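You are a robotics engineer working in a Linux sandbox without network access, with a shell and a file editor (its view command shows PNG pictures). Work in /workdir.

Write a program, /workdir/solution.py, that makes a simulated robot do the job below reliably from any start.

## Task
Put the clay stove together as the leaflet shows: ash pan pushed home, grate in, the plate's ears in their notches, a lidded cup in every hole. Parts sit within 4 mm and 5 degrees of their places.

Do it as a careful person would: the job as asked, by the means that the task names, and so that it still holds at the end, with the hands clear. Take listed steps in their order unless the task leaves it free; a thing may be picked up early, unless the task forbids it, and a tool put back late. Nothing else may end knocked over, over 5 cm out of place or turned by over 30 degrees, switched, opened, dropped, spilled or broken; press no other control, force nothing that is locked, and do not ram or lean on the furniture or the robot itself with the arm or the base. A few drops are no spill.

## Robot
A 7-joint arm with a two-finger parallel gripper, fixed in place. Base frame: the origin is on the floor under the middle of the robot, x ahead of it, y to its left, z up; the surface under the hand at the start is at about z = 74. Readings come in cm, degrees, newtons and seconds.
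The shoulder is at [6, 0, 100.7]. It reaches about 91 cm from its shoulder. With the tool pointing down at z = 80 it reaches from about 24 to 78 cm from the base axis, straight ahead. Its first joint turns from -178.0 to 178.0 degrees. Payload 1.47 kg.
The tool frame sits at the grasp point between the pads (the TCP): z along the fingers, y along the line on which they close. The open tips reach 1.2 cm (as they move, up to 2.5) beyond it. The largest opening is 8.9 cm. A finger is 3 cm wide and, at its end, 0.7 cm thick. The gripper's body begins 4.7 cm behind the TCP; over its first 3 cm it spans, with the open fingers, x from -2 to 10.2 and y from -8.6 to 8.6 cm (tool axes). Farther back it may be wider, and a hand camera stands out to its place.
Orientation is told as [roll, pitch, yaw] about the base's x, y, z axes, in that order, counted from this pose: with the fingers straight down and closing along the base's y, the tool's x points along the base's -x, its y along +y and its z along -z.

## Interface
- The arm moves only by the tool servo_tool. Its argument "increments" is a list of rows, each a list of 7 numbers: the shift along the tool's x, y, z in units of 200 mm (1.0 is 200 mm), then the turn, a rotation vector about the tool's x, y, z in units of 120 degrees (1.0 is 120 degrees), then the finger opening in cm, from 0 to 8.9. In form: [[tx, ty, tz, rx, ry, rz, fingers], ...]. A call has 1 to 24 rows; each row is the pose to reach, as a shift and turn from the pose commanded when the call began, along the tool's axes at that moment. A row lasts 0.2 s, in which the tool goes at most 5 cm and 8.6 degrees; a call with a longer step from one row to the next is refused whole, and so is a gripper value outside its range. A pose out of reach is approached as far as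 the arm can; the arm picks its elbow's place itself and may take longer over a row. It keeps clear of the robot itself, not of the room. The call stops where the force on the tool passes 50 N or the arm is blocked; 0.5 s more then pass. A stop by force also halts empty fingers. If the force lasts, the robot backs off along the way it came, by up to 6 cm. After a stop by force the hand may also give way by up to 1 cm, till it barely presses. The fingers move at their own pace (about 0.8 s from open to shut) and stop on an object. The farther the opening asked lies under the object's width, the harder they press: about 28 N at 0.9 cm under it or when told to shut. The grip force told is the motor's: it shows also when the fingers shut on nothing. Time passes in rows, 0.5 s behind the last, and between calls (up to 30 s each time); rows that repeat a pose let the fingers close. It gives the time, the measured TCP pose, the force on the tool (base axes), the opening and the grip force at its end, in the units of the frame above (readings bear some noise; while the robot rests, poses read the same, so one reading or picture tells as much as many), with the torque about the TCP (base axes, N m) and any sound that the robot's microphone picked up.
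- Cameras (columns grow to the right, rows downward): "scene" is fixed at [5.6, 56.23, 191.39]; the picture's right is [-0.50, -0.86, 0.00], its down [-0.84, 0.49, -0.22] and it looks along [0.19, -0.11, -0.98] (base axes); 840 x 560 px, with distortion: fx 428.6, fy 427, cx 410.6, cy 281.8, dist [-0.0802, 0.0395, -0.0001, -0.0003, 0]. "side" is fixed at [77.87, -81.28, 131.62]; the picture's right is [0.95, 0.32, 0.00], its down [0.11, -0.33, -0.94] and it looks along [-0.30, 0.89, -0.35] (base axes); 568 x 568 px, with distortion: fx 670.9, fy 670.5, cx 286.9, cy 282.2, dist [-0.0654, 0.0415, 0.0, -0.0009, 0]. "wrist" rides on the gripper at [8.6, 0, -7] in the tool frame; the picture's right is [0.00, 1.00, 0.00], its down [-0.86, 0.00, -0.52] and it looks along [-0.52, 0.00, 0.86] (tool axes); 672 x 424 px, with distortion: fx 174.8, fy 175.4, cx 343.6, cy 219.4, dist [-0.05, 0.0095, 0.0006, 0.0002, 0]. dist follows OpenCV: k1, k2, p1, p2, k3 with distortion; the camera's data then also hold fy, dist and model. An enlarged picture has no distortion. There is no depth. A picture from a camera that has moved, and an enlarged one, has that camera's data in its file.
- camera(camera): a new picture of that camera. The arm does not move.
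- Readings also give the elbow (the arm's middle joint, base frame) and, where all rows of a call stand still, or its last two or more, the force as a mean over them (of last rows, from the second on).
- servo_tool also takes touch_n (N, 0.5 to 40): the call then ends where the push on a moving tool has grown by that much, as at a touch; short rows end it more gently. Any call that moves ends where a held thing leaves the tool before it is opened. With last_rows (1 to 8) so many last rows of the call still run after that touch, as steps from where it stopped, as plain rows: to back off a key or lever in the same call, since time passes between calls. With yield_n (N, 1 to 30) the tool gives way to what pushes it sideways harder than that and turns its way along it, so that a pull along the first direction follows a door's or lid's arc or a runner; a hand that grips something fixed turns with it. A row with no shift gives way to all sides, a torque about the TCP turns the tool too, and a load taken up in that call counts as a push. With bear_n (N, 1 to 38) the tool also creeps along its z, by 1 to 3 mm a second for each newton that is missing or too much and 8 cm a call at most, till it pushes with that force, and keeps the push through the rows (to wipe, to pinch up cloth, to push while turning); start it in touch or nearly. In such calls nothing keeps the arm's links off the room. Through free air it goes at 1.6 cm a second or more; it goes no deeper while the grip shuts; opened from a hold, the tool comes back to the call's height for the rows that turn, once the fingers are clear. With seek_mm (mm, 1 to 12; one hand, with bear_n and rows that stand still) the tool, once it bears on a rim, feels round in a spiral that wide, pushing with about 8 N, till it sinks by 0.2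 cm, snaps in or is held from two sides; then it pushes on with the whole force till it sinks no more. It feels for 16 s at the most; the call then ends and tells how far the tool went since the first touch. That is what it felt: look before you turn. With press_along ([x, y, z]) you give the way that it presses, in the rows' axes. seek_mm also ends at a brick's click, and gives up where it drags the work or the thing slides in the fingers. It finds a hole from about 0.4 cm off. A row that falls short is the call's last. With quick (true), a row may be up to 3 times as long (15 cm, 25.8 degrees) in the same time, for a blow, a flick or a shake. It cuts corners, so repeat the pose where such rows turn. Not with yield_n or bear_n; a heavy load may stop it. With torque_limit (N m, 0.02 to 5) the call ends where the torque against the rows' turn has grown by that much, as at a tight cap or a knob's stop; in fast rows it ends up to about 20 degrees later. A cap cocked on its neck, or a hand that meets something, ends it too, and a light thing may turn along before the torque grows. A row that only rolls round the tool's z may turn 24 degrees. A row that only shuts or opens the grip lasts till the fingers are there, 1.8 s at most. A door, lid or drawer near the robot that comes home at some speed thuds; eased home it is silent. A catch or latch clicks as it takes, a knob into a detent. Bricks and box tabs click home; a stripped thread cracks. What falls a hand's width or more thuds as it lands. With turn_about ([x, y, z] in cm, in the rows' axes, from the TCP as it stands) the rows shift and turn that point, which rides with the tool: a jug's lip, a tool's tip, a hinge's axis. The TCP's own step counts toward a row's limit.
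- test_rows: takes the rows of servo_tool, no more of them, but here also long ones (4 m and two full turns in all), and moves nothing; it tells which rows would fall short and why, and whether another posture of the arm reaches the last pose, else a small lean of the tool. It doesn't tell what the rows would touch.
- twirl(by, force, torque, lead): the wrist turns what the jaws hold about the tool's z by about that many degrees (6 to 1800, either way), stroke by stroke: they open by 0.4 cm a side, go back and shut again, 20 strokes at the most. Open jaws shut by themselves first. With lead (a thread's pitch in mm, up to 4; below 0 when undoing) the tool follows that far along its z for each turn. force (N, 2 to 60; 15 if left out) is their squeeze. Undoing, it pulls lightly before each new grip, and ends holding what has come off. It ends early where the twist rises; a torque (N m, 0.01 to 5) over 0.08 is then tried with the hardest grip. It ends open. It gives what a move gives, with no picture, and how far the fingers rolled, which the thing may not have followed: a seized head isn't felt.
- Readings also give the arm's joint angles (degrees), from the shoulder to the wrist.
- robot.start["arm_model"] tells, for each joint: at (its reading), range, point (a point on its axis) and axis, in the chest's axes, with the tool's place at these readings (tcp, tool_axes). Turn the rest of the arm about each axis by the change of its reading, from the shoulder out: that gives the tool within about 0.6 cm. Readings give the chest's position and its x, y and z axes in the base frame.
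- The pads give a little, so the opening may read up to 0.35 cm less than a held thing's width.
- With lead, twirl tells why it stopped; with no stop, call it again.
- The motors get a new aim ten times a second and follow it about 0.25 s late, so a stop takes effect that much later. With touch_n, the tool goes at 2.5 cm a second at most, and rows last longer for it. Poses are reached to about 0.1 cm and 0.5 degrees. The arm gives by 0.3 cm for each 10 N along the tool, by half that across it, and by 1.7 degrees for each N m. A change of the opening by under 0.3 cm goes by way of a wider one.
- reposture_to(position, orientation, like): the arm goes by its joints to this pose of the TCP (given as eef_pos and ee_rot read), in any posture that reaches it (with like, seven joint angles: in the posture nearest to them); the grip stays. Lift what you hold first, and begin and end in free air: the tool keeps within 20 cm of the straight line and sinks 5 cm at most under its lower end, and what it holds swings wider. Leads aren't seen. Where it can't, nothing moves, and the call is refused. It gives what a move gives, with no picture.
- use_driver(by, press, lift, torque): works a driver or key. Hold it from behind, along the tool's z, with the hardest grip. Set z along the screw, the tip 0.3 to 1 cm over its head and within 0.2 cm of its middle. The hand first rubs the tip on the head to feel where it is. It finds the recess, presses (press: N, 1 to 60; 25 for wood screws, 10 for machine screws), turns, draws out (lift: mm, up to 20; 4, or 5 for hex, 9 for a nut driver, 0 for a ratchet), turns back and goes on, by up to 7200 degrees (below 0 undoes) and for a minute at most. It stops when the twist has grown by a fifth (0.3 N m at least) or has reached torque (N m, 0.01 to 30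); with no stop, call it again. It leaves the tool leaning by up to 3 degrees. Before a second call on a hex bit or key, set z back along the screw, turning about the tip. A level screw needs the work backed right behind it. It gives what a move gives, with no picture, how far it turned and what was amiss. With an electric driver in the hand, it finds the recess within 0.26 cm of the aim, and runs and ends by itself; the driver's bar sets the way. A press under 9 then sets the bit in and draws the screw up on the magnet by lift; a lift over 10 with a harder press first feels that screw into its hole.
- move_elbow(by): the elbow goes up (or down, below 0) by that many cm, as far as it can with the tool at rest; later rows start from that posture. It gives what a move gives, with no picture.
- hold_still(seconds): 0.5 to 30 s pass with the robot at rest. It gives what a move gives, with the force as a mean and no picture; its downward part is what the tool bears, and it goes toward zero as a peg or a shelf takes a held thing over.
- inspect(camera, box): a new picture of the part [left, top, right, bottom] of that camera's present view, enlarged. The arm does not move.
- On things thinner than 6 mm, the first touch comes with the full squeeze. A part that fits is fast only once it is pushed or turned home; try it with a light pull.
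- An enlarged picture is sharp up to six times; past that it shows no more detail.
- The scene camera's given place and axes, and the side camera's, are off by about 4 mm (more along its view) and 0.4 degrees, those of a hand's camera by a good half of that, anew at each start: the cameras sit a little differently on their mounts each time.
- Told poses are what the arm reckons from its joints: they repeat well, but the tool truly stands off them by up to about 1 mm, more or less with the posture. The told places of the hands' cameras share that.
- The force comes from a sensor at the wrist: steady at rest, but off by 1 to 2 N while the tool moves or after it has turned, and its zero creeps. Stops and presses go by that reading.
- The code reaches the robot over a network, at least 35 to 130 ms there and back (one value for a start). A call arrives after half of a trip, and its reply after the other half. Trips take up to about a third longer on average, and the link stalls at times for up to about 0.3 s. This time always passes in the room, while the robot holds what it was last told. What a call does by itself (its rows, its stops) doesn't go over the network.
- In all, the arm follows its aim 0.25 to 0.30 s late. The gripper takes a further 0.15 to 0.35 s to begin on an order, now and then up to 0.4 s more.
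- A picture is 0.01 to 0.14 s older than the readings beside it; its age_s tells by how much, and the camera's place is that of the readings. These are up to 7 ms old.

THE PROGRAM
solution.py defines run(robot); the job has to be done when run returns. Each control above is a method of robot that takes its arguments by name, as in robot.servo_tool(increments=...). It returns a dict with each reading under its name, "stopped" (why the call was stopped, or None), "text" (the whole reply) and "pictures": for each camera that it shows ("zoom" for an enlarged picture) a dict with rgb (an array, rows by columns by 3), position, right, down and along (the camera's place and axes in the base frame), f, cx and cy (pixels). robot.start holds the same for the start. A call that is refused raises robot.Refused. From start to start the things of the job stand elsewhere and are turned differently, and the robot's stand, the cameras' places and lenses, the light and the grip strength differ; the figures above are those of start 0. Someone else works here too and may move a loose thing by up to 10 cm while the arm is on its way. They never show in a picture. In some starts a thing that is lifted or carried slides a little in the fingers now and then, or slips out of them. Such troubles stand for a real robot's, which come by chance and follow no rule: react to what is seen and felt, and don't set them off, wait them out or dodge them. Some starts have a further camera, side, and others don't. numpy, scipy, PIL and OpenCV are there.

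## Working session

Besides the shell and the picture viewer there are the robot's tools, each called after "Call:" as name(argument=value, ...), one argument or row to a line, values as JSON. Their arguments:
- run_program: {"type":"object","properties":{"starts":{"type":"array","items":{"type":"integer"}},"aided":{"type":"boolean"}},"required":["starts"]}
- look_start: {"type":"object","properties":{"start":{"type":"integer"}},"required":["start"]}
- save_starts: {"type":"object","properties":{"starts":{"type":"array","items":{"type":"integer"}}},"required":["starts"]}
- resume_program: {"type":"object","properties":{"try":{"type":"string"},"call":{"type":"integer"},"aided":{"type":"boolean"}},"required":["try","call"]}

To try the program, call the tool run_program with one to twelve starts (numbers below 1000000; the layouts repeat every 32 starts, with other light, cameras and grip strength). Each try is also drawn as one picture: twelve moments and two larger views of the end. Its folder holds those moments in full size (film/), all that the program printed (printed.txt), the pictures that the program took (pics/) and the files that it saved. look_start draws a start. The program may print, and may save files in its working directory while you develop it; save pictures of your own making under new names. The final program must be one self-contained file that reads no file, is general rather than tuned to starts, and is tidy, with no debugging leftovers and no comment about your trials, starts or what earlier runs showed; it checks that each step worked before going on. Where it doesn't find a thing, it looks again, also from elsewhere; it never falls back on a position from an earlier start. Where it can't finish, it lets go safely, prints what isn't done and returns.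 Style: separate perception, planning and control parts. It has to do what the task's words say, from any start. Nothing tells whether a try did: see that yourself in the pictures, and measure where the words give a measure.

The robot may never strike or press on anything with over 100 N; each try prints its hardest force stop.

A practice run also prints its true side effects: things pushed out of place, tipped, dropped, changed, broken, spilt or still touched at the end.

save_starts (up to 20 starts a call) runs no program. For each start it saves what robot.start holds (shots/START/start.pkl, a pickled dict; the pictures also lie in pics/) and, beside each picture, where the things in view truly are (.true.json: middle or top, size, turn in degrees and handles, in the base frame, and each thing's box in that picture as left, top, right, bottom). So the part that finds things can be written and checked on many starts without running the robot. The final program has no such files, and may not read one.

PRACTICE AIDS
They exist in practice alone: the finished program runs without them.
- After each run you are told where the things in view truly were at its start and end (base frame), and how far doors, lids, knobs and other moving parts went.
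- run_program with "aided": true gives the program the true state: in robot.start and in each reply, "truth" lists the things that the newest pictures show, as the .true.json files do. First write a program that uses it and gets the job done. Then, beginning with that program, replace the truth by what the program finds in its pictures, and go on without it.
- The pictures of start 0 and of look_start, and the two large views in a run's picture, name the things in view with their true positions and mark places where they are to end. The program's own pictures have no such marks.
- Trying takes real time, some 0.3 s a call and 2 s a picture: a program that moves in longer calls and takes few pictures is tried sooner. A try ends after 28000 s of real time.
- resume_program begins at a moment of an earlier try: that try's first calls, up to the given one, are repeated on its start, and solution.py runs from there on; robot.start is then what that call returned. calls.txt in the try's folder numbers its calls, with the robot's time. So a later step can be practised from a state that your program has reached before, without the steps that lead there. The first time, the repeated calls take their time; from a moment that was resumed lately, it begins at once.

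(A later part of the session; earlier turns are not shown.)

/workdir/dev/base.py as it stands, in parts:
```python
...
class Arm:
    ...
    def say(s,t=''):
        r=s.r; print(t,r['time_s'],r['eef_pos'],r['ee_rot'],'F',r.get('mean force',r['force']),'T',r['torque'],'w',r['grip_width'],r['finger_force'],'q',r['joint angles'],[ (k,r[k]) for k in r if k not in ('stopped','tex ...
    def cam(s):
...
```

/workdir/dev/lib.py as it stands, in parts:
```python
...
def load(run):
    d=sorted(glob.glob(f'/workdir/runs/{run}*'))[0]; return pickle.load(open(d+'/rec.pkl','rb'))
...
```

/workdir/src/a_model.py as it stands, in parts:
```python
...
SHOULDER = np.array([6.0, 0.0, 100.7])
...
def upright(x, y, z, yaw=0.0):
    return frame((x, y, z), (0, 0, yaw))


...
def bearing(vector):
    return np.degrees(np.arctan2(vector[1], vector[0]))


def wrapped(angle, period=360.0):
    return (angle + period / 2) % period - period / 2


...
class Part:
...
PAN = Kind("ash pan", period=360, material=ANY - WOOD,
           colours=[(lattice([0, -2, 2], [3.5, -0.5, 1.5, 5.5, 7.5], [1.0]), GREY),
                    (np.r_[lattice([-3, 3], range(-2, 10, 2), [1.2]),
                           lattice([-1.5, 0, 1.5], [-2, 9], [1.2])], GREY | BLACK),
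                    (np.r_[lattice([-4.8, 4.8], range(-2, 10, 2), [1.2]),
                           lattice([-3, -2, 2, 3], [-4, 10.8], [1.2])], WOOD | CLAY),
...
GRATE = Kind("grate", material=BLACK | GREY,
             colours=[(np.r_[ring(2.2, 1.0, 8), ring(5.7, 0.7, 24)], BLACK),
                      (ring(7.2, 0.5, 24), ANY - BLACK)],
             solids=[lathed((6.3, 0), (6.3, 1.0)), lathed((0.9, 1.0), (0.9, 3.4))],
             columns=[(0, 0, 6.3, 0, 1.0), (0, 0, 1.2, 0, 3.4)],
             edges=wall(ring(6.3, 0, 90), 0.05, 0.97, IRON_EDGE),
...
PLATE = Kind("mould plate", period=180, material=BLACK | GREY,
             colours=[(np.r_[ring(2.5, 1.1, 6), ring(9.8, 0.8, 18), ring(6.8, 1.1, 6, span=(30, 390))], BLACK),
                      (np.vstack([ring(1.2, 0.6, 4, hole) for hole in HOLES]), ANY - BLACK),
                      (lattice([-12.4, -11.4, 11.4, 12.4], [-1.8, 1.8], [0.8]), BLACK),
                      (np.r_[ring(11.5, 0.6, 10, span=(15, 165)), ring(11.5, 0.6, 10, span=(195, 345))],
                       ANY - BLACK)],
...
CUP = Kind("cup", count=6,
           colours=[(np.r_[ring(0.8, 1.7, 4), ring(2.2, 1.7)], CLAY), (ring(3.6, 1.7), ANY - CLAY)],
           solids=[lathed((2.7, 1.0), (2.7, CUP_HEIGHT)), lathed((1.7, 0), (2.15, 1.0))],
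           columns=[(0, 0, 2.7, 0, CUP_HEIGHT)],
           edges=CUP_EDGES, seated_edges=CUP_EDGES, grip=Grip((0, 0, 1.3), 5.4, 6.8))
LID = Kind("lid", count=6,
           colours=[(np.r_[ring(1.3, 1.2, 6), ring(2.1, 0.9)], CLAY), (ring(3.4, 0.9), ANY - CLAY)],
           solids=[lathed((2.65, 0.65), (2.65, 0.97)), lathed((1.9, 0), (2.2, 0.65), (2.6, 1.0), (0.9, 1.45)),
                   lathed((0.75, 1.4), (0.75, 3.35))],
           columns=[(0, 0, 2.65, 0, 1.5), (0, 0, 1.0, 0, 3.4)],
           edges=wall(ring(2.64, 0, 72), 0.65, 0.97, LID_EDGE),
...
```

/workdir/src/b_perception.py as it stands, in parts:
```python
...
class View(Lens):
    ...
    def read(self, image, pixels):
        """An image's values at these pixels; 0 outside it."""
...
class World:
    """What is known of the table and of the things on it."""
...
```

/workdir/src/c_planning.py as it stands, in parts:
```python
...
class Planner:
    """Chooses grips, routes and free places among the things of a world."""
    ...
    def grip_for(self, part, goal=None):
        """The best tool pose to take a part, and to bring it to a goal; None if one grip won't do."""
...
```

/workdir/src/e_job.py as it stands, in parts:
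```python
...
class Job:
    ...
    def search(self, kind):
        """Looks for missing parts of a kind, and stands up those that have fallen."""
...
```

Call:
run_program(
  starts=[5000,5001,5002,5003,5004,5005,5006,5007,5008,5009,5010,5011],
)

```text
start 5000: the program ran to its end; ended at 617 s after 396 calls; force stops 0; side effects: none; picture: runs/035_start5000/film.png
truly, at the start (base frame, cm): clay stove middle [51.6, -33.1, 79.3], turned -141.0 degrees; ash pan middle [70.2, 7.5, 75.6], turned -34.0 degrees; fire grate middle [56.2, -5.9, 75.7], turned -140.0 degrees; mould plate middle [87.3, -15.3, 76.2], turned -87.0 degrees; clay cake cup middle [47.1, -54.9, 75.2], turned -159.0 degrees; clay cup lid middle [28.4, -45.1, 75.7], turned -136.0 degrees; clay cake cup middle [36.4, -63.1, 75.2], turned -38.0 degrees; clay cup lid middle [17.6, -41.4, 75.7], turned -155.0 degrees; clay cake cup middle [20.2, -70.8, 75.2], turned 103.0 degrees; clay cup lid middle [36.6, -23.3, 75.7], turned -46.0 degrees; clay cake cup middle [29.8, -28.9, 75.2], turned -148.0 degrees; clay cup lid middle [37.3, -47.3, 75.7], turned -69.0 degrees; clay cake cup middle [7.8, -47.4, 75.2], turned 138.0 degrees; clay cup lid middle [12.6, -54.4, 75.7], turned 176.0 degrees; clay cake cup middle [22.9, -61.5, 75.2], turned -39.0 degrees; clay cup lid middle [21.1, -50.4, 75.7], turned -126.0 degrees
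truly, at the end (base frame, cm): clay stove middle [51.6, -33.1, 79.3], turned -141.0 degrees; ash pan middle [48.1, -28.8, 76.2], turned -141.0 degrees; fire grate middle [51.6, -33.1, 80.7], turned -175.0 degrees; mould plate middle [51.6, -33.1, 85.9], turned -141.0 degrees; clay cake cup middle [58.3, -32.0, 85.1], turned -90.0 degrees; clay cup lid middle [58.3, -31.9, 87.4], turned -112.0 degrees; clay cake cup middle [54.1, -26.8, 85.1], turned -14.0 degrees; clay cup lid middle [54.1, -26.8, 87.4], turned -116.0 degrees; clay cake cup middle [49.1, -39.4, 85.1], turned -172.0 degrees; clay cup lid middle [49.1, -39.4, 87.4], turned -54.0 degrees; clay cake cup middle [55.9, -38.3, 85.1], turned -109.0 degrees; clay cup lid middle [55.8, -38.3, 87.4], turned -43.0 degrees; clay cake cup middle [47.4, -27.9, 85.1], turned -107.0 degrees; clay cup lid middle [47.4, -27.9, 87.4], turned -130.0 degrees; clay cake cup middle [44.9, -34.2, 85.1], turned 0.0 degrees; clay cup lid middle [44.8, -34.2, 87.4], turned -86.0 degrees
The stove is put together.

start 5001: the program ran to its end; ended at 651 s after 403 calls; force stops 0; side effects: none; picture: runs/035_start5001/film.png
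truly, at the start (base frame, cm): clay stove middle [39.7, 47.4, 79.3], turned -45.0 degrees; ash pan middle [-1.4, 64.9, 75.6], turned -146.0 degrees; fire grate middle [12.6, 50.1, 75.7], turned -16.0 degrees; mould plate middle [23.0, 77.7, 76.2], turned 8.0 degrees; clay cake cup middle [57.3, 35.2, 75.2], turned -34.0 degrees; clay cup lid middle [47.4, 30.5, 75.7], turned 81.0 degrees; clay cake cup middle [28.8, 27.8, 75.2], turned 172.0 degrees; clay cup lid middle [23.1, 36.0, 75.7], turned -59.0 degrees; clay cake cup middle [53.3, 2.6, 75.2], turned 23.0 degrees; clay cup lid middle [72.3, 17.1, 75.7], turned -44.0 degrees; clay cake cup middle [47.3, 11.7, 75.2], turned -9.0 degrees; clay cup lid middle [42.2, 22.7, 75.7], turned -53.0 degrees; clay cake cup middle [52.5, 24.0, 75.2], turned -50.0 degrees; clay cup lid middle [66.8, 30.0, 75.7], turned -58.0 degrees; clay cake cup middle [63.9, 21.4, 75.2], turned 31.0 degrees; clay cup lid middle [62.5, 8.3, 75.7], turned 129.0 degrees
truly, at the end (base frame, cm): clay stove middle [39.7, 47.4, 79.3], turned -45.0 degrees; ash pan middle [35.8, 43.4, 76.2], turned -45.0 degrees; fire grate middle [39.6, 47.5, 80.7], turned -46.0 degrees; mould plate middle [39.7, 47.4, 85.9], turned -46.0 degrees; clay cake cup middle [44.6, 52.1, 85.1], turned -4.0 degrees; clay cup lid middle [44.6, 52.1, 87.4], turned 171.0 degrees; clay cake cup middle [38.0, 54.0, 85.1], turned -100.0 degrees; clay cup lid middle [38.0, 54.0, 87.4], turned -86.0 degrees; clay cake cup middle [34.8, 42.6, 85.1], turned 127.0 degrees; clay cup lid middle [41.5, 40.9, 87.4], turned -4.0 degrees; clay cake cup middle [41.4, 40.9, 85.1], turned 16.0 degrees; clay cup lid middle [46.3, 45.5, 87.4], turned -40.0 degrees; clay cake cup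 middle [46.3, 45.5, 85.1], turned -20.0 degrees; clay cup lid middle [33.1, 49.4, 87.4], turned -31.0 degrees; clay cake cup middle [33.2, 49.3, 85.1], turned 46.0 degrees; clay cup lid middle [34.8, 42.7, 87.4], turned 171.0 degrees
The stove is put together.

start 5002: the program ran to its end; ended at 622 s after 408 calls; force stops 0; side effects: none; picture: runs/035_start5002/film.png
truly, at the start (base frame, cm): clay stove middle [50.0, 10.0, 79.3], turned -90.0 degrees; ash pan middle [34.0, 53.2, 75.6], turned -5.0 degrees; fire grate middle [31.5, 27.5, 75.7], turned -89.0 degrees; mould plate middle [56.8, 36.0, 76.2], turned -179.0 degrees; clay cake cup middle [62.2, -7.1, 75.2], turned 60.0 degrees; clay cup lid middle [40.9, -7.2, 75.7], turned -61.0 degrees; clay cake cup middle [55.6, -16.8, 75.2], turned 153.0 degrees; clay cup lid middle [57.5, -28.0, 75.7], turned 29.0 degrees; clay cake cup middle [57.6, -41.4, 75.2], turned -123.0 degrees; clay cup lid middle [42.4, -40.1, 75.7], turned 91.0 degrees; clay cake cup middle [31.7, 9.0, 75.2], turned 25.0 degrees; clay cup lid middle [32.3, -1.1, 75.7], turned -77.0 degrees; clay cake cup middle [33.8, -27.3, 75.2], turned -11.0 degrees; clay cup lid middle [33.8, -35.6, 75.7], turned 92.0 degrees; clay cake cup middle [45.7, -18.0, 75.2], turned 66.0 degrees; clay cup lid middle [31.5, -11.8, 75.7], turned 54.0 degrees
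truly, at the end (base frame, cm): clay stove middle [50.0, 10.0, 79.3], turned -90.0 degrees; ash pan middle [44.5, 10.0, 76.2], turned -90.0 degrees; fire grate middle [50.1, 10.0, 80.7], turned -118.0 degrees; mould plate middle [50.0, 10.0, 85.9], turned 90.0 degrees; clay cake cup middle [56.8, 10.0, 85.1], turned 90.0 degrees; clay cup lid middle [56.8, 10.0, 87.4], turned 15.0 degrees; clay cake cup middle [53.3, 15.9, 85.1], turned -112.0 degrees; clay cup lid middle [46.6, 15.9, 87.4], turned 72.0 degrees; clay cake cup middle [43.2, 10.0, 85.1], turned -17.0 degrees; clay cup lid middle [43.2, 10.0, 87.4], turned 152.0 degrees; clay cake cup middle [53.4, 4.1, 85.1], turned -83.0 degrees; clay cup lid middle [53.4, 15.9, 87.4], turned -46.0 degrees; clay cake cup middle [46.6, 4.1, 85.1], turned 60.0 degrees; clay cup lid middle [46.7, 4.1, 87.4], turned 152.0 degrees; clay cake cup middle [46.5, 15.9, 85.1], turned 93.0 degrees; clay cup lid middle [53.4, 4.1, 87.4], turned 83.0 degrees
cups: the cup does not stand as expected
The stove is put together.

start 5003: the program ran to its end; ended at 642 s after 414 calls; force stops 0; side effects: none; picture: runs/035_start5003/film.png
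truly, at the start (base frame, cm): clay stove middle [45.3, 40.9, 79.3], turned -44.0 degrees; ash pan middle [16.0, 56.4, 75.6], turned 64.0 degrees; fire grate middle [29.8, 26.7, 75.7], turned -136.0 degrees; mould plate middle [33.8, 73.2, 76.2], turned 140.0 degrees; clay cake cup middle [68.0, 34.4, 75.2], turned 42.0 degrees; clay cup lid middle [73.7, 25.6, 75.7], turned -97.0 degrees; clay cake cup middle [75.4, 3.2, 75.2], turned 178.0 degrees; clay cup lid middle [43.3, 12.7, 75.7], turned -51.0 degrees; clay cake cup middle [66.6, -2.1, 75.2], turned 43.0 degrees; clay cup lid middle [60.5, 11.9, 75.7], turned 18.0 degrees; clay cake cup middle [59.9, 27.1, 75.2], turned -52.0 degrees; clay cup lid middle [53.9, 17.6, 75.7], turned 74.0 degrees; clay cake cup middle [67.8, 17.1, 75.2], turned -157.0 degrees; clay cup lid middle [56.4, 1.5, 75.7], turned -13.0 degrees; clay cake cup middle [89.1, 12.3, 75.2], turned -144.0 degrees; clay cup lid middle [36.5, 16.9, 75.7], turned 141.0 degrees
truly, at the end (base frame, cm): clay stove middle [45.3, 40.9, 79.3], turned -44.0 degrees; ash pan middle [41.4, 37.0, 76.2], turned -43.0 degrees; fire grate middle [45.4, 40.9, 80.7], turned 178.0 degrees; mould plate middle [45.4, 41.0, 85.9], turned 136.0 degrees; clay cake cup middle [52.0, 39.5, 85.1], turned 118.0 degrees; clay cup lid middle [50.1, 45.9, 87.4], turned -62.0 degrees; clay cake cup middle [40.7, 36.0, 85.1], turned 150.0 degrees; clay cup lid middle [47.4, 34.4, 87.4], turned -34.0 degrees; clay cake cup middle [38.7, 42.5, 85.1], turned 89.0 degrees; clay cup lid middle [38.7, 42.6, 87.4], turned 64.0 degrees; clay cake cup middle [43.5, 47.5, 85.1], turned -66.0 degrees; clay cup lid middle [52.0, 39.5, 87.4], turned 90.0 degrees; clay cake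 cup middle [47.3, 34.4, 85.1], turned -126.0 degrees; clay cup lid middle [40.7, 36.0, 87.4], turned 34.0 degrees; clay cake cup middle [50.0, 45.9, 85.1], turned -112.0 degrees; clay cup lid middle [43.5, 47.5, 87.4], turned 159.0 degrees
cups: the cup is no longer where it was
The stove is put together.

start 5004: the program ran to its end; ended at 614 s after 288 calls; force stops 0; side effects: none; picture: runs/035_start5004/film.png
truly, at the start (base frame, cm): clay stove middle [38.0, 48.4, 79.3], turned -47.0 degrees; ash pan middle [-3.0, 75.2, 75.6], turned -131.0 degrees; fire grate middle [10.0, 58.2, 75.7], turned 132.0 degrees; mould plate middle [24.9, 76.5, 76.2], turned 39.0 degrees; clay cake cup middle [31.1, 28.9, 75.2], turned -62.0 degrees; clay cup lid middle [41.6, 14.1, 75.7], turned -122.0 degrees; clay cake cup middle [57.1, 39.5, 75.2], turned -168.0 degrees; clay cup lid middle [67.9, 31.6, 75.7], turned 151.0 degrees; clay cake cup middle [69.1, 4.2, 75.2], turned -49.0 degrees; clay cup lid middle [73.2, 11.5, 75.7], turned 78.0 degrees; clay cake cup middle [46.7, 25.9, 75.2], turned 164.0 degrees; clay cup lid middle [18.0, 40.8, 75.7], turned 22.0 degrees; clay cake cup middle [34.9, 21.2, 75.2], turned 53.0 degrees; clay cup lid middle [50.6, 11.3, 75.7], turned 54.0 degrees; clay cake cup middle [61.4, 18.4, 75.2], turned -54.0 degrees; clay cup lid middle [60.5, -0.5, 75.7], turned -167.0 degrees
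truly, at the end (base frame, cm): clay stove middle [38.0, 48.4, 79.3], turned -47.0 degrees; ash pan middle [-1.8, 83.9, 75.6], turned -123.0 degrees; fire grate middle [10.0, 58.2, 75.7], turned 132.0 degrees; mould plate middle [24.9, 76.5, 76.2], turned 39.0 degrees; clay cake cup middle [53.1, 30.9, 75.2], turned -45.0 degrees; clay cup lid middle [41.6, 14.1, 75.7], turned -122.0 degrees; clay cake cup middle [57.1, 39.5, 75.2], turned -168.0 degrees; clay cup lid middle [67.9, 31.6, 75.7], turned 151.0 degrees; clay cake cup middle [69.1, 4.2, 75.2], turned -49.0 degrees; clay cup lid middle [73.2, 11.5, 75.7], turned 78.0 degrees; clay cake cup middle [46.7, 25.9, 75.2], turned 164.0 degrees; clay cup lid middle [16.1, 42.8, 75.7], turned 25.0 degrees; clay cake cup middle [34.9, 21.2, 75.2], turned 53.0 degrees; clay cup lid middle [50.6, 11.3, 75.7], turned 54.0 degrees; clay cake cup middle [61.4, 18.4, 75.2], turned -54.0 degrees; clay cup lid middle [60.5, -0.5, 75.7], turned -167.0 degrees
ash pan: the ash pan does not stand as expected
ash pan: the ash pan is hard to reach
ash pan: the ash pan lies where the hand cannot take it
ash pan: the ash pan lies where the hand cannot take it
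ash pan: the ash pan is hard to reach
ash pan: the ash pan is hard to reach
ash pan: the ash pan is hard to reach
ash pan: the ash pan is hard to reach
ash pan: the ash pan is hard to reach
ash pan: the ash pan is hard to reach
Not done: ash pan, grate, mould plate, cups, lids

start 5005: the program ran to its end; ended at 638 s after 417 calls; force stops 0; side effects: none; picture: runs/035_start5005/film.png
truly, at the start (base frame, cm): clay stove middle [45.7, 38.8, 79.3], turned -38.0 degrees; ash pan middle [9.0, 66.1, 75.6], turned -137.0 degrees; fire grate middle [20.8, 50.3, 75.7], turned 133.0 degrees; mould plate middle [35.1, 71.7, 76.2], turned 143.0 degrees; clay cake cup middle [63.8, 28.3, 75.2], turned -48.0 degrees; clay cup lid middle [48.6, 15.9, 75.7], turned -143.0 degrees; clay cake cup middle [72.9, 22.8, 75.2], turned -35.0 degrees; clay cup lid middle [71.7, 11.6, 75.7], turned 156.0 degrees; clay cake cup middle [80.5, 18.7, 75.2], turned -37.0 degrees; clay cup lid middle [61.2, 12.9, 75.7], turned 139.0 degrees; clay cake cup middle [56.9, 24.5, 75.2], turned -39.0 degrees; clay cup lid middle [38.6, 8.8, 75.7], turned 154.0 degrees; clay cake cup middle [67.1, 0.7, 75.2], turned 94.0 degrees; clay cup lid middle [30.1, 26.7, 75.7], turned -53.0 degrees; clay cake cup middle [81.9, 7.7, 75.2], turned 36.0 degrees; clay cup lid middle [53.3, 4.4, 75.7], turned -67.0 degrees
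truly, at the end (base frame, cm): clay stove middle [45.7, 38.8, 79.3], turned -38.0 degrees; ash pan middle [42.2, 34.5, 76.2], turned -38.0 degrees; fire grate middle [45.8, 38.9, 80.7], turned 96.0 degrees; mould plate middle [45.7, 38.7, 85.9], turned 141.0 degrees; clay cake cup middle [48.2, 32.5, 85.1], turned 3.0 degrees; clay cup lid middle [52.5, 37.7, 87.4], turned -121.0 degrees; clay cake cup middle [38.9, 39.8, 85.1], turned -13.0 degrees; clay cup lid middle [41.4, 33.4, 87.4], turned -180.0 degrees; clay cake cup middle [50.0, 44.1, 85.1], turned 0.0 degrees; clay cup lid middle [43.2, 45.1, 87.4], turned 177.0 degrees; clay cake cup middle [43.3, 45.1, 85.1], turned 28.0 degrees; clay cup lid middle [48.2, 32.4, 87.4], turned 172.0 degrees; clay cake cup middle [41.5, 33.4, 85.1], turned 69.0 degrees; clay cup lid middle [50.0, 44.0, 87.4], turned -18.0 degrees; clay cake cup middle [52.5, 37.8, 85.1], turned -4.0 degrees; clay cup lid middle [39.0, 39.8, 87.4], turned -16.0 degrees
ash pan: the lid does not stand as expected
The stove is put together.

start 5006: the program ran to its end; ended at 683 s after 438 calls; force stops 0; side effects: none; picture: runs/035_start5006/film.png
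truly, at the start (base frame, cm): clay stove middle [36.5, 48.5, 79.3], turned -41.0 degrees; ash pan middle [-1.1, 67.0, 75.6], turned 37.0 degrees; fire grate middle [13.2, 46.1, 75.7], turned -49.0 degrees; mould plate middle [24.1, 78.0, 76.2], turned 149.0 degrees; clay cake cup middle [66.3, 14.1, 75.2], turned 156.0 degrees; clay cup lid middle [52.3, 27.6, 75.7], turned 134.0 degrees; clay cake cup middle [56.3, 41.3, 75.2], turned 121.0 degrees; clay cup lid middle [23.3, 33.8, 75.7], turned 160.0 degrees; clay cake cup middle [72.3, 24.1, 75.2], turned 175.0 degrees; clay cup lid middle [43.7, 25.6, 75.7], turned -133.0 degrees; clay cake cup middle [50.0, 35.6, 75.2], turned -40.0 degrees; clay cup lid middle [29.9, 26.0, 75.7], turned -41.0 degrees; clay cake cup middle [60.2, 29.9, 75.2], turned -40.0 degrees; clay cup lid middle [37.9, 17.7, 75.7], turned -7.0 degrees; clay cake cup middle [56.8, 4.5, 75.2], turned 120.0 degrees; clay cup lid middle [53.5, 17.8, 75.7], turned 150.0 degrees
truly, at the end (base frame, cm): clay stove middle [36.5, 48.5, 79.3], turned -41.0 degrees; ash pan middle [32.8, 44.4, 76.2], turned -41.0 degrees; fire grate middle [36.6, 48.6, 80.7], turned -75.0 degrees; mould plate middle [36.6, 48.6, 85.9], turned 139.0 degrees; clay cake cup middle [38.8, 42.2, 85.1], turned -157.0 degrees; clay cup lid middle [30.0, 49.9, 87.4], turned 169.0 degrees; clay cake cup middle [34.4, 55.0, 85.1], turned -146.0 degrees; clay cup lid middle [41.1, 53.7, 87.4], turned 112.0 degrees; clay cake cup middle [43.3, 47.3, 85.1], turned -123.0 degrees; clay cup lid middle [43.3, 47.3, 87.4], turned -114.0 degrees; clay cake cup middle [41.1, 53.7, 85.1], turned 21.0 degrees; clay cup lid middle [34.4, 54.9, 87.4], turned -19.0 degrees; clay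 cake cup middle [29.9, 49.9, 85.1], turned -76.0 degrees; clay cup lid middle [38.8, 42.1, 87.4], turned 10.0 degrees; clay cake cup middle [32.2, 43.4, 85.1], turned -133.0 degrees; clay cup lid middle [32.2, 43.4, 87.4], turned 179.0 degrees
cups: the cup does not sit properly
The stove is put together.

start 5007: the program ran to its end; ended at 602 s after 388 calls; force stops 0; side effects: none; picture: runs/035_start5007/film.png
truly, at the start (base frame, cm): clay stove middle [35.4, 49.5, 79.3], turned -45.0 degrees; ash pan middle [-1.1, 60.7, 75.6], turned 46.0 degrees; fire grate middle [12.1, 47.5, 75.7], turned -52.0 degrees; mould plate middle [11.5, 79.9, 76.2], turned 27.0 degrees; clay cake cup middle [44.7, 22.9, 75.2], turned 60.0 degrees; clay cup lid middle [31.3, 24.1, 75.7], turned -38.0 degrees; clay cake cup middle [59.3, 35.0, 75.2], turned -21.0 degrees; clay cup lid middle [74.3, 21.6, 75.7], turned -37.0 degrees; clay cake cup middle [67.1, 29.4, 75.2], turned -35.0 degrees; clay cup lid middle [51.6, 17.0, 75.7], turned -45.0 degrees; clay cake cup middle [46.6, 34.7, 75.2], turned -99.0 degrees; clay cup lid middle [19.4, 37.2, 75.7], turned -59.0 degrees; clay cake cup middle [52.4, 26.4, 75.2], turned 128.0 degrees; clay cup lid middle [37.8, 17.8, 75.7], turned 63.0 degrees; clay cake cup middle [61.2, 17.6, 75.2], turned -140.0 degrees; clay cup lid middle [54.6, 6.7, 75.7], turned 68.0 degrees
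truly, at the end (base frame, cm): clay stove middle [35.4, 49.5, 79.3], turned -45.0 degrees; ash pan middle [31.4, 45.7, 76.2], turned -45.0 degrees; fire grate middle [35.3, 49.5, 80.7], turned -81.0 degrees; mould plate middle [35.3, 49.5, 85.9], turned -45.0 degrees; clay cake cup middle [41.9, 47.8, 85.1], turned 134.0 degrees; clay cup lid middle [33.3, 56.1, 87.4], turned -15.0 degrees; clay cake cup middle [33.4, 56.1, 85.1], turned 54.0 degrees; clay cup lid middle [41.8, 47.8, 87.4], turned -8.0 degrees; clay cake cup middle [37.0, 43.0, 85.1], turned 11.0 degrees; clay cup lid middle [37.0, 43.0, 87.4], turned -15.0 degrees; clay cake cup middle [40.0, 54.3, 85.1], turned -24.0 degrees; clay cup lid middle [39.9, 54.2, 87.4], turned -80.0 degrees; clay cake cup middle [28.6, 51.3, 85.1], turned 142.0 degrees; clay cup lid middle [28.5, 51.2, 87.4], turned 100.0 degrees; clay cake cup middle [30.4, 44.7, 85.1], turned -50.0 degrees; clay cup lid middle [30.4, 44.7, 87.4], turned 131.0 degrees
The stove is put together.

start 5008: the program ran to its end; ended at 626 s after 395 calls; force stops 0; side effects: none; picture: runs/035_start5008/film.png
truly, at the start (base frame, cm): clay stove middle [50.0, 15.0, 79.3], turned -90.0 degrees; ash pan middle [38.2, 64.5, 75.6], turned 10.0 degrees; fire grate middle [31.8, 37.5, 75.7], turned -15.0 degrees; mould plate middle [69.3, 47.0, 76.2], turned 32.0 degrees; clay cake cup middle [59.2, -6.7, 75.2], turned -73.0 degrees; clay cup lid middle [38.0, -31.7, 75.7], turned -134.0 degrees; clay cake cup middle [56.9, -23.5, 75.2], turned 96.0 degrees; clay cup lid middle [29.9, 18.0, 75.7], turned 74.0 degrees; clay cake cup middle [63.8, -34.7, 75.2], turned -79.0 degrees; clay cup lid middle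 [39.9, -22.5, 75.7], turned 121.0 degrees; clay cake cup middle [47.2, -3.8, 75.2], turned 165.0 degrees; clay cup lid middle [30.0, 1.6, 75.7], turned -78.0 degrees; clay cake cup middle [49.7, -14.0, 75.2], turned 15.0 degrees; clay cup lid middle [29.9, -8.5, 75.7], turned -107.0 degrees; clay cake cup middle [48.9, -28.4, 75.2], turned -172.0 degrees; clay cup lid middle [28.0, -18.4, 75.7], turned 128.0 degrees
truly, at the end (base frame, cm): clay stove middle [50.0, 15.0, 79.3], turned -90.0 degrees; ash pan middle [44.5, 15.1, 76.2], turned -89.0 degrees; fire grate middle [50.1, 15.0, 80.7], turned -61.0 degrees; mould plate middle [50.1, 15.1, 85.9], turned 90.0 degrees; clay cake cup middle [53.4, 21.0, 85.1], turned 17.0 degrees; clay cup lid middle [43.3, 15.1, 87.4], turned -74.0 degrees; clay cake cup middle [46.7, 21.0, 85.1], turned 126.0 degrees; clay cup lid middle [56.8, 15.1, 87.4], turned 43.0 degrees; clay cake cup middle [43.2, 15.1, 85.1], turned 27.0 degrees; clay cup lid middle [46.7, 21.0, 87.4], turned 179.0 degrees; clay cake cup middle [56.9, 15.1, 85.1], turned -105.0 degrees; clay cup lid middle [53.3, 21.1, 87.4], turned -63.0 degrees; clay cake cup middle [53.5, 9.2, 85.1], turned 89.0 degrees; clay cup lid middle [53.5, 9.1, 87.4], turned -79.0 degrees; clay cake cup middle [46.6, 9.2, 85.1], turned -127.0 degrees; clay cup lid middle [46.5, 9.1, 87.4], turned -177.0 degrees
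grate: the grate is no longer where it was
The stove is put together.

start 5009: the program ran to its end; ended at 643 s after 414 calls; force stops 0; side effects: none; picture: runs/035_start5009/film.png
truly, at the start (base frame, cm): clay stove middle [35.2, 43.8, 79.3], turned -45.0 degrees; ash pan middle [-8.2, 62.3, 75.6], turned 16.0 degrees; fire grate middle [10.7, 49.8, 75.7], turned -22.0 degrees; mould plate middle [20.9, 73.9, 76.2], turned 151.0 degrees; clay cake cup middle [48.3, 30.2, 75.2], turned 8.0 degrees; clay cup lid middle [23.7, 27.3, 75.7], turned -126.0 degrees; clay cake cup middle [75.3, 15.7, 75.2], turned 105.0 degrees; clay cup lid middle [58.5, 26.0, 75.7], turned 160.0 degrees; clay cake cup middle [67.8, 23.5, 75.2], turned -40.0 degrees; clay cup lid middle [43.1, 5.8, 75.7], turned -144.0 degrees; clay cake cup middle [59.0, -2.7, 75.2], turned -76.0 degrees; clay cup lid middle [36.0, 21.0, 75.7], turned 142.0 degrees; clay cake cup middle [55.4, 36.5, 75.2], turned -25.0 degrees; clay cup lid middle [67.5, 10.2, 75.7], turned -142.0 degrees; clay cake cup middle [54.5, 16.3, 75.2], turned -47.0 degrees; clay cup lid middle [32.8, 12.2, 75.7], turned -29.0 degrees
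truly, at the end (base frame, cm): clay stove middle [35.2, 43.8, 79.3], turned -45.0 degrees; ash pan middle [31.3, 39.9, 76.2], turned -44.0 degrees; fire grate middle [35.3, 43.8, 80.7], turned -52.0 degrees; mould plate middle [35.3, 43.8, 85.9], turned 135.0 degrees; clay cake cup middle [40.2, 48.7, 85.1], turned 60.0 degrees; clay cup lid middle [40.2, 48.7, 87.4], turned -177.0 degrees; clay cake cup middle [28.7, 45.5, 85.1], turned 132.0 degrees; clay cup lid middle [42.1, 42.2, 87.4], turned 175.0 degrees; clay cake cup middle [37.2, 37.3, 85.1], turned 5.0 degrees; clay cup lid middle [37.3, 37.3, 87.4], turned -95.0 degrees; clay cake cup middle [30.5, 39.0, 85.1], turned 45.0 degrees; clay cup lid middle [33.5, 50.4, 87.4], turned 176.0 degrees; clay cake cup middle [33.6, 50.5, 85.1], turned 79.0 degrees; clay cup lid middle [30.5, 38.9, 87.4], turned -98.0 degrees; clay cake cup middle [42.0, 42.1, 85.1], turned 31.0 degrees; clay cup lid middle [28.8, 45.5, 87.4], turned 6.0 degrees
cups: the arm did not arrive: stopped in row 8: the held thing left the tool
The stove is put together.

start 5010: the program ran to its end; ended at 760 s after 475 calls; force stops 0; side effects: none; picture: runs/035_start5010/film.png
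truly, at the start (base frame, cm): clay stove middle [38.0, 48.3, 79.3], turned -49.0 degrees; ash pan middle [4.1, 64.4, 75.6], turned 40.0 degrees; fire grate middle [17.1, 41.7, 75.7], turned -48.0 degrees; mould plate middle [27.4, 78.4, 76.2], turned 140.0 degrees; clay cake cup middle [57.1, 38.1, 75.2], turned -63.0 degrees; clay cup lid middle [47.3, 30.5, 75.7], turned 18.0 degrees; clay cake cup middle [66.2, 33.7, 75.2], turned -56.0 degrees; clay cup lid middle [26.8, 31.0, 75.7], turned 135.0 degrees; clay cake cup middle [74.5, 24.1, 75.2], turned 68.0 degrees; clay cup lid middle [60.3, 4.6, 75.7], turned -152.0 degrees; clay cake cup middle [39.5, 16.9, 75.2], turned 44.0 degrees; clay cup lid middle [33.7, 24.3, 75.7], turned 78.0 degrees; clay cake cup middle [56.8, 24.8, 75.2], turned -54.0 degrees; clay cup lid middle [53.1, 15.7, 75.7], turned -161.0 degrees; clay cake cup middle [69.3, 11.5, 75.2], turned 153.0 degrees; clay cup lid middle [48.0, 4.8, 75.7], turned -53.0 degrees
truly, at the end (base frame, cm): clay stove middle [38.0, 48.3, 79.3], turned -49.0 degrees; ash pan middle [33.8, 44.6, 76.2], turned -48.0 degrees; fire grate middle [38.0, 48.3, 80.7], turned -63.0 degrees; mould plate middle [38.1, 48.2, 85.9], turned 131.0 degrees; clay cake cup middle [43.2, 52.8, 85.1], turned -51.0 degrees; clay cup lid middle [43.2, 52.9, 87.4], turned 100.0 degrees; clay cake cup middle [39.5, 41.6, 85.1], turned -31.0 degrees; clay cup lid middle [44.7, 46.1, 87.4], turned 80.0 degrees; clay cake cup middle [36.8, 55.0, 85.1], turned 126.0 degrees; clay cup lid middle [32.9, 43.8, 87.4], turned -94.0 degrees; clay cake cup middle [31.7, 50.4, 85.1], turned 73.0 degrees; clay cup lid middle [36.8, 55.0, 87.4], turned 97.0 degrees; clay cake cup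 middle [44.6, 46.1, 85.1], turned 18.0 degrees; clay cup lid middle [31.7, 50.5, 87.4], turned -114.0 degrees; clay cake cup middle [32.9, 43.8, 85.1], turned -105.0 degrees; clay cup lid middle [39.6, 41.6, 87.4], turned -6.0 degrees
mould plate: the mould plate does not stand as expected
cups: the arm did not arrive: stopped in row 12: the held thing left the tool
cups: the cup does not stand as expected
The stove is put together.

start 5011: the program ran to its end; ended at 628 s after 416 calls; force stops 0; side effects: none; picture: runs/035_start5011/film.png
truly, at the start (base frame, cm): clay stove middle [38.9, -38.9, 79.3], turned -135.0 degrees; ash pan middle [55.6, 0.8, 75.6], turned -44.0 degrees; fire grate middle [42.7, -18.1, 75.7], turned -139.0 degrees; mould plate middle [75.0, -29.0, 76.2], turned -146.0 degrees; clay cake cup middle [25.5, -51.0, 75.2], turned -149.0 degrees; clay cup lid middle [21.4, -59.8, 75.7], turned -158.0 degrees; clay cake cup middle [5.8, -77.1, 75.2], turned 5.0 degrees; clay cup lid middle [16.1, -48.7, 75.7], turned -133.0 degrees; clay cake cup middle [-1.9, -52.0, 75.2], turned 20.0 degrees; clay cup lid middle [8.6, -60.6, 75.7], turned 170.0 degrees; clay cake cup middle [25.7, -23.4, 75.2], turned 53.0 degrees; clay cup lid middle [0.6, -66.5, 75.7], turned 15.0 degrees; clay cake cup middle [27.7, -65.7, 75.2], turned 59.0 degrees; clay cup lid middle [4.4, -45.6, 75.7], turned -116.0 degrees; clay cake cup middle [12.8, -70.0, 75.2], turned -133.0 degrees; clay cup lid middle [19.4, -30.2, 75.7], turned -175.0 degrees
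truly, at the end (base frame, cm): clay stove middle [38.9, -38.9, 79.3], turned -135.0 degrees; ash pan middle [35.0, -34.9, 76.2], turned -135.0 degrees; fire grate middle [38.9, -38.9, 80.7], turned -154.0 degrees; mould plate middle [38.9, -39.0, 85.9], turned -135.0 degrees; clay cake cup middle [37.1, -45.5, 85.1], turned -178.0 degrees; clay cup lid middle [45.5, -37.3, 87.4], turned -128.0 degrees; clay cake cup middle [43.8, -43.8, 85.1], turned 51.0 degrees; clay cup lid middle [37.0, -45.4, 87.4], turned -116.0 degrees; clay cake cup middle [34.0, -34.2, 85.1], turned 0.0 degrees; clay cup lid middle [40.5, -32.4, 87.4], turned -145.0 degrees; clay cake cup middle [45.5, -37.2, 85.1], turned -46.0 degrees; clay cup lid middle [33.8, -34.2, 87.4], turned 60.0 degrees; clay cake cup middle [32.2, -40.9, 85.1], turned 89.0 degrees; clay cup lid middle [32.2, -40.9, 87.4], turned -87.0 degrees; clay cake cup middle [40.6, -32.4, 85.1], turned -104.0 degrees; clay cup lid middle [43.7, -43.8, 87.4], turned -160.0 degrees
cups: the cup is no longer where it was
The stove is put together.
```

View /workdir/runs/035_start5004/film.png

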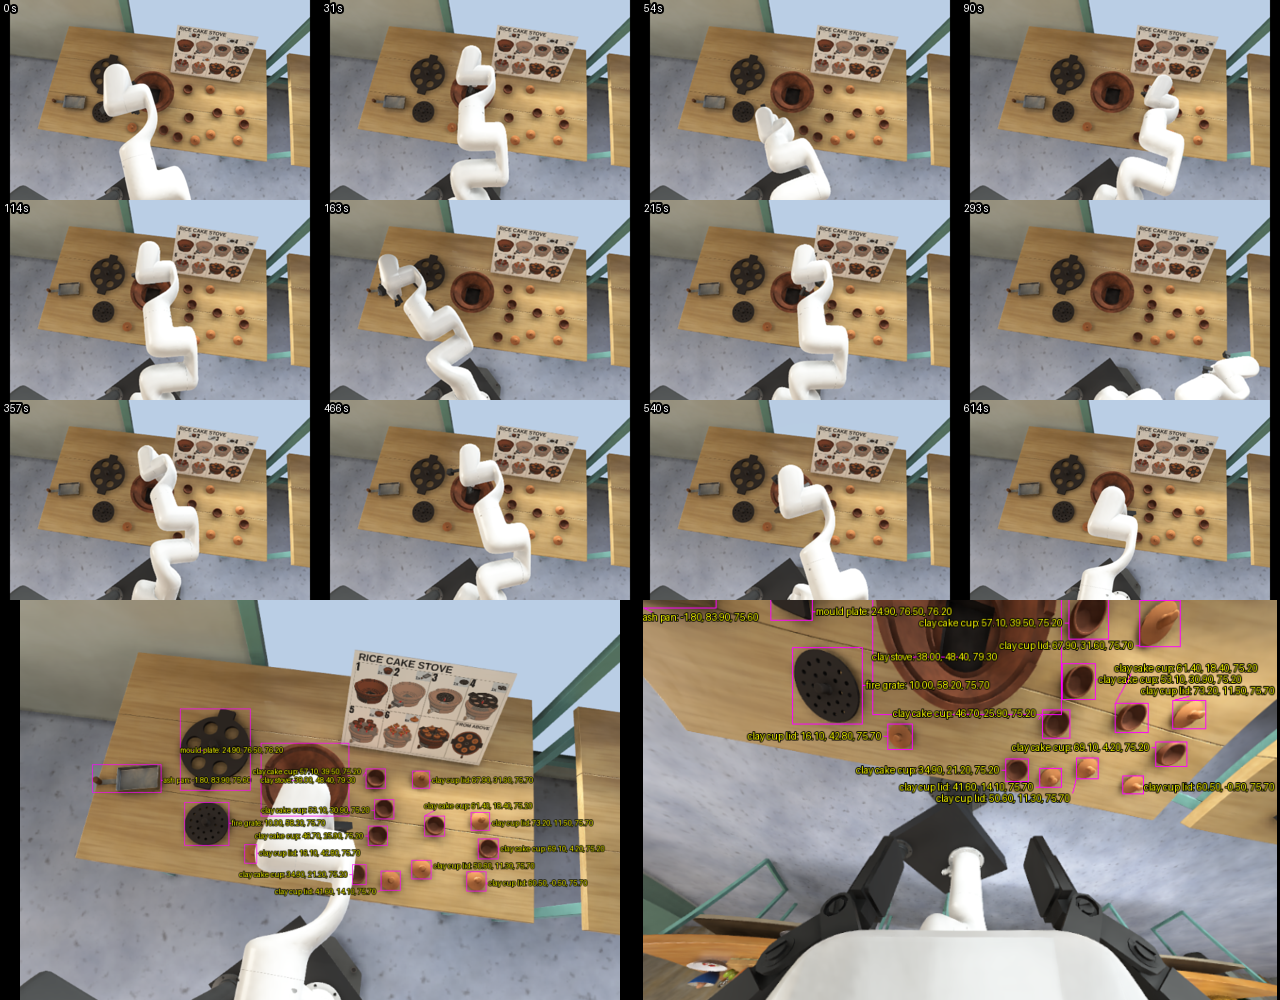

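```bash
cd /workdir && sed -n 30,60p runs/035_start5004/calls.txt | cut -c1-150; cat dev/t_plan.py
```

```text
30 60.6 s servo_tool
31 62.7 s servo_tool
32 64.2 s servo_tool
33 65.8 s servo_tool
34 69.1 s servo_tool
35 70.2 s hold_still
36 70.3 s camera
37 70.8 s inspect
38 72.1 s servo_tool
39 73.2 s hold_still
40 73.4 s inspect
41 74.7 s servo_tool
42 77.4 s servo_tool
43 78.6 s servo_tool
44 82.0 s servo_tool
45 85.1 s servo_tool
46 87.2 s servo_tool
47 88.5 s servo_tool
48 90.2 s servo_tool
49 95.5 s servo_tool
50 97.6 s servo_tool
51 98.7 s hold_still
52 98.8 s camera
53 99.3 s inspect
54 101.2 s servo_tool
55 102.3 s hold_still
56 102.5 s inspect
57 102.7 s camera
58 103.9 s servo_tool
59 105.8 s servo_tool
60 106.9 s hold_still
exec(open('/workdir/dev/lib.py').read().split("if __name__")[0])
LF=pickle.load(open('dev/leaf.pkl','rb'))
for i in [int(a) for a in sys.argv[1:]] or range(32):
    T=json.load(open(f'shots/{i}/pics/000_scene.true.json'))['things']
    for f in glob.glob(f'shots/{i}/pics/*.true.json')+glob.glob(f'shots/{i+32}/pics/*.true.json'):
        for o in json.load(open(f))['things']:
            if o['name'] in N and not any(np.linalg.norm(np.subtract(o['centre'],q['centre']))<3 for q in T): T.append(o)
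    w=World(np.array([6,0])); w.leaflet,w.table=LF[i]; w.stove=upright(*T[0]['centre'][:2],74,T[0]['yaw'])
    w.parts=[Part(N[o['name']],upright(*o['centre'][:2],74,o['yaw'])) for o in T[1:]]
    P=Planner(w); out=[]
    def aside(p,tag):
        t=P.grip_for(p)
        if t is None: out.append(tag+p.kind.name+' NONE'); return
        h=inverse(t)@p.pose; r=P.set_down_pose(p,h); out.append('%s-%s L%.0f d%.0f'%(tag,p.kind.name,hand_angles(t)[1],apart(r,t))); p.pose=r@h
    while P.in_doorway(): aside(P.in_doorway()[0],'door')
    p=w.of(PAN)[0]
    if P.door_grip(p) is None: out.append('restage'+('' if P.grip_for(p,w.stove@upright(0,PAN_CLEAR,0)) is not None else ' NONE'))
    p.pose=w.stove@upright(0,-5.5,.6); p.seated=True
    holes=sorted(HOLES,key=lambda hole:-apart(w.stove@upright(*hole,0),frame(SHOULDER)))
    for k,g in [(GRATE,raised(w.stove,GRATE_Z)),(PLATE,raised(w.stove,PLATE_Z))]+[(CUP,w.stove@upright(*h,9.92)) for h in holes]+[(LID,w.stove@upright(*h,11.68)) for h in holes]:
        p=P.first_of(w.of(k,False)); t=P.grip_for(p,g)
        if t is None: aside(p,'far'); t=P.grip_for(p,g)
        if t is None: out.append(k.name+' NONE')
        else:
            h=inverse(t)@p.pose; r=P.route(t,raised(P.turned_for(p,h,g,t)@inverse(h),3.5),-twist_of(t),k.grip.width,p,h); z=max(x[2,3] for x in r)
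            if abs(hand_angles(t)[1])>15 or z>98: out.append('%s L%.0f z%.0f'%(k.name[-5:],hand_angles(t)[1],z))
        p.pose=g; p.seated=True
    print(i,len(w.parts),', '.join(out),flush=True)
```

```bash
cd /workdir && cat > dev/t_reach.py <<'E'
exec(open('/workdir/dev/lib.py').read().split("if __name__")[0])
w=World(np.array([6,0])); P=Planner(w); w.parts=[Part(CUP,upright(-50,0,74))]
for k,yaws in ((CUP,[0]),(LID,[0]),(GRATE,[0]),(PLATE,[0]),(PAN,range(-90,91,15))):
    out=[]
    for y in yaws:
        lo,hi=60,100
        while hi-lo>0.3:
            m=(lo+hi)/2
            if P.grip_for(Part(k,upright(6+m,0,74,y))) is None: hi=m
            else: lo=m
        out.append('%d:%.1f'%(y,lo))
    print(k.name,*out,flush=True)
R={}
for i in range(32):
    T=json.load(open(f'shots/{i}/pics/000_scene.true.json'))['things']
    for f in glob.glob(f'shots/{i}/pics/*.true.json')+glob.glob(f'shots/{i+32}/pics/*.true.json'):
        for o in json.load(open(f))['things']:
            if o['name'] in N and not any(np.linalg.norm(np.subtract(o['centre'],q['centre']))<3 for q in T): T.append(o)
    for o in T:
        d=np.subtract(o['centre'],SHOULDER)[:2]; R.setdefault(o['name'],[]).append((round(float(np.hypot(*d))),round(wrapped(o['yaw']-bearing(d)))) if o['name']=='ash pan' else round(float(np.hypot(*d))))
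for k,v in R.items(): print(k,sorted(v)[::-1][:16],'min',sorted(v)[:6])
s=pickle.load(open('shots/0/start.pkl','rb')); print(s['arm_model'])
E
python3 dev/t_reach.py; grep -h CHANGED runs/02[14]*/log.txt runs/03[234]*/log.txt | wc -l
```

```text
cup 0:85.3
lid 0:85.6
grate 0:85.5
mould plate 0:85.5
ash pan -90:84.8 -75:84.5 -60:83.1 -45:80.8 -30:77.7 -15:73.8 0:70.6 15:73.8 30:77.5 45:80.8 60:83.0 75:84.2 90:84.7
clay stove [61, 60, 60, 58, 58, 58, 58, 57, 57, 56, 56, 55, 53, 53, 53, 53] min [39, 45, 45, 45, 46, 47]
ash pan [(76, 132), (73, 140), (72, 124), (72, -53), (69, 117), (69, -55), (69, -71), (68, -64), (68, -93), (68, -104), (67, -59), (67, -61), (66, 136), (66, 121), (65, 117), (65, -41)] min [(39, 105), (46, -49), (49, 113), (50, -64), (50, -45), (51, -57)]
fire grate [60, 58, 55, 53, 52, 51, 51, 50, 50, 49, 49, 48, 48, 48, 47, 46] min [25, 33, 33, 34, 34, 36]
mould plate [83, 82, 82, 82, 82, 82, 81, 80, 80, 80, 80, 79, 79, 79, 78, 77] min [61, 62, 63, 64, 64, 65]
clay cake cup [84, 78, 77, 77, 76, 76, 75, 73, 73, 72, 72, 72, 71, 71, 71, 71] min [19, 26, 27, 27, 29, 30]
clay cup lid [76, 72, 72, 71, 70, 69, 68, 68, 68, 67, 67, 67, 66, 65, 64, 63] min [23, 23, 24, 24, 25, 26]
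{'at': [25.49, 1.1, 4.83, 93.12, -0.09, 85.73, -149.62], 'range': [[-175.0, 175.0], [-116.0, 118.0], [-175.0, 175.0], [-3.0, 181.0], [-175.0, 175.0], [-95.0, 178.0], [-175.0, 175.0]], 'point': [[6.0, 0.0, 0.0], [6.0, 0.0, 0.0], [6.51, 0.24, 29.29], [11.04, 2.89, 29.19], [41.02, 20.42, 34.41], [41.02, 20.42, 34.41], [47.59, 24.26, 24.71]], 'axis': [[0.0, 0.0, 1.0], [-0.4303, 0.9027, 0.0], [0.0173, 0.0082, 0.9998], [-0.5048, 0.8632, 0.0016], [0.8608, 0.5036, -0.0735], [-0.5049, 0.8632, 0.0001], [0.0007, 0.0006, -1.0]], 'slides': [False, False, False, False, False, False, False], 'tcp': [47.6, 24.27, 9.73], 'tool_axes': [[-1.0, 0.0009, -0.0007], [0.0009, 1.0, 0.0006], [0.0007, 0.0006, -1.0]]}
219
```

```bash
cd /workdir && cat > dev/t_mv.py <<'E'
import glob,re,pickle,numpy as np,json
for d in sorted(glob.glob('/workdir/runs/0*_start*/log.txt')):
    run=d.split('/')[-2]; i=int(run.split('start')[1])%32
    T=[]
    for f in glob.glob(f'shots/{i}/pics/*.true.json')+glob.glob(f'shots/{i+32}/pics/*.true.json'): T+=json.load(open(f))['things']
    L=open(d).read().split('\n'); pos=None
    for n,l in enumerate(L):
        m=re.search(r'\. servo \d+ \S* ?\[(.*?)\].* w (\S+)',l)
        if m: pos=np.array(m[1].split(','),float); last=l
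        m=re.search(r'CHANGED (.*?) \[(.*?)\] yaw (\S+) tilt 0 z \[74',l)
        if m and pos is not None and 'left the tool' not in last:
            p=np.array(m[2].split(','),float); c=[o for o in T if o['name'][-5:]==m[1]]
            if not c: continue
            o=min(c,key=lambda o:np.linalg.norm(pos[:2]-o['centre'][:2])); dd=np.linalg.norm(p[:2]-o['centre'][:2])
            if 1<dd<11 and np.linalg.norm(pos[:2]-o['centre'][:2])<12: print(run,m[1],'d %.1f r %.0f->%.0f dyaw %.0f'%(dd,np.hypot(o['centre'][0]-6,o['centre'][1]),np.hypot(p[0]-6,p[1]),(float(m[3])-o['yaw']+180)%360-180)); break
E
python3 dev/t_mv.py | column -c 200
```

```text
bash: column: command not found
Exception ignored on flushing sys.stdout:
BrokenPipeError: [Errno 32] Broken pipe
```

```bash
cd /workdir && python3 dev/t_mv.py | paste - - 
```

```text
015_start28 e cup d 2.7 r 59->59 dyaw 7	016_start59 h pan d 7.0 r 54->51 dyaw -2
019_start2 e cup d 6.3 r 56->50 dyaw 11	019_start3 p lid d 8.0 r 43->41 dyaw -3
019_start4 h pan d 8.2 r 66->63 dyaw 1	019_start7 p lid d 7.3 r 43->39 dyaw -4
020_start7 plate d 5.6 r 82->78 dyaw 3	021_start14 p lid d 6.5 r 38->43 dyaw -8
021_start19 p lid d 8.1 r 33->36 dyaw -8	022_start22 p lid d 6.6 r 31->37 dyaw -15
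022_start23 e cup d 4.0 r 39->42 dyaw -93	022_start25 e cup d 2.4 r 43->44 dyaw 3
022_start26 e cup d 6.7 r 66->61 dyaw -19	022_start29 plate d 5.3 r 63->60 dyaw 0
022_start30 p lid d 1.6 r 40->41 dyaw 1	025_start129 p lid d 6.6 r 32->38 dyaw -2
025_start130 grate d 2.7 r 50->50 dyaw -1	025_start131 grate d 7.4 r 46->54 dyaw 1
025_start132 e cup d 3.0 r 55->53 dyaw -77	025_start134 p lid d 8.4 r 40->42 dyaw 138
025_start136 h pan d 7.1 r 65->68 dyaw -1	028_start131 p lid d 4.6 r 47->48 dyaw 41
029_start138 e cup d 8.6 r 44->43 dyaw 119	029_start141 p lid d 9.0 r 36->39 dyaw -15
029_start142 p lid d 5.0 r 46->48 dyaw -162	029_start144 p lid d 3.0 r 30->33 dyaw -1
029_start145 e cup d 2.7 r 52->52 dyaw -34	029_start146 e cup d 2.9 r 57->57 dyaw 6
029_start147 e cup d 9.9 r 55->45 dyaw 132	030_start144 e cup d 8.7 r 46->49 dyaw -115
031_start141 e cup d 5.4 r 61->66 dyaw -81	032_start197 p lid d 2.8 r 51->50 dyaw -1
033_start212 grate d 9.2 r 53->60 dyaw -1	033_start213 p lid d 1.6 r 31->30 dyaw 0
034_start218 h pan d 7.8 r 49->52 dyaw -9	034_start219 p lid d 8.5 r 30->38 dyaw 12
034_start221 grate d 5.6 r 36->42 dyaw 2	034_start222 p lid d 7.2 r 31->37 dyaw 1
```

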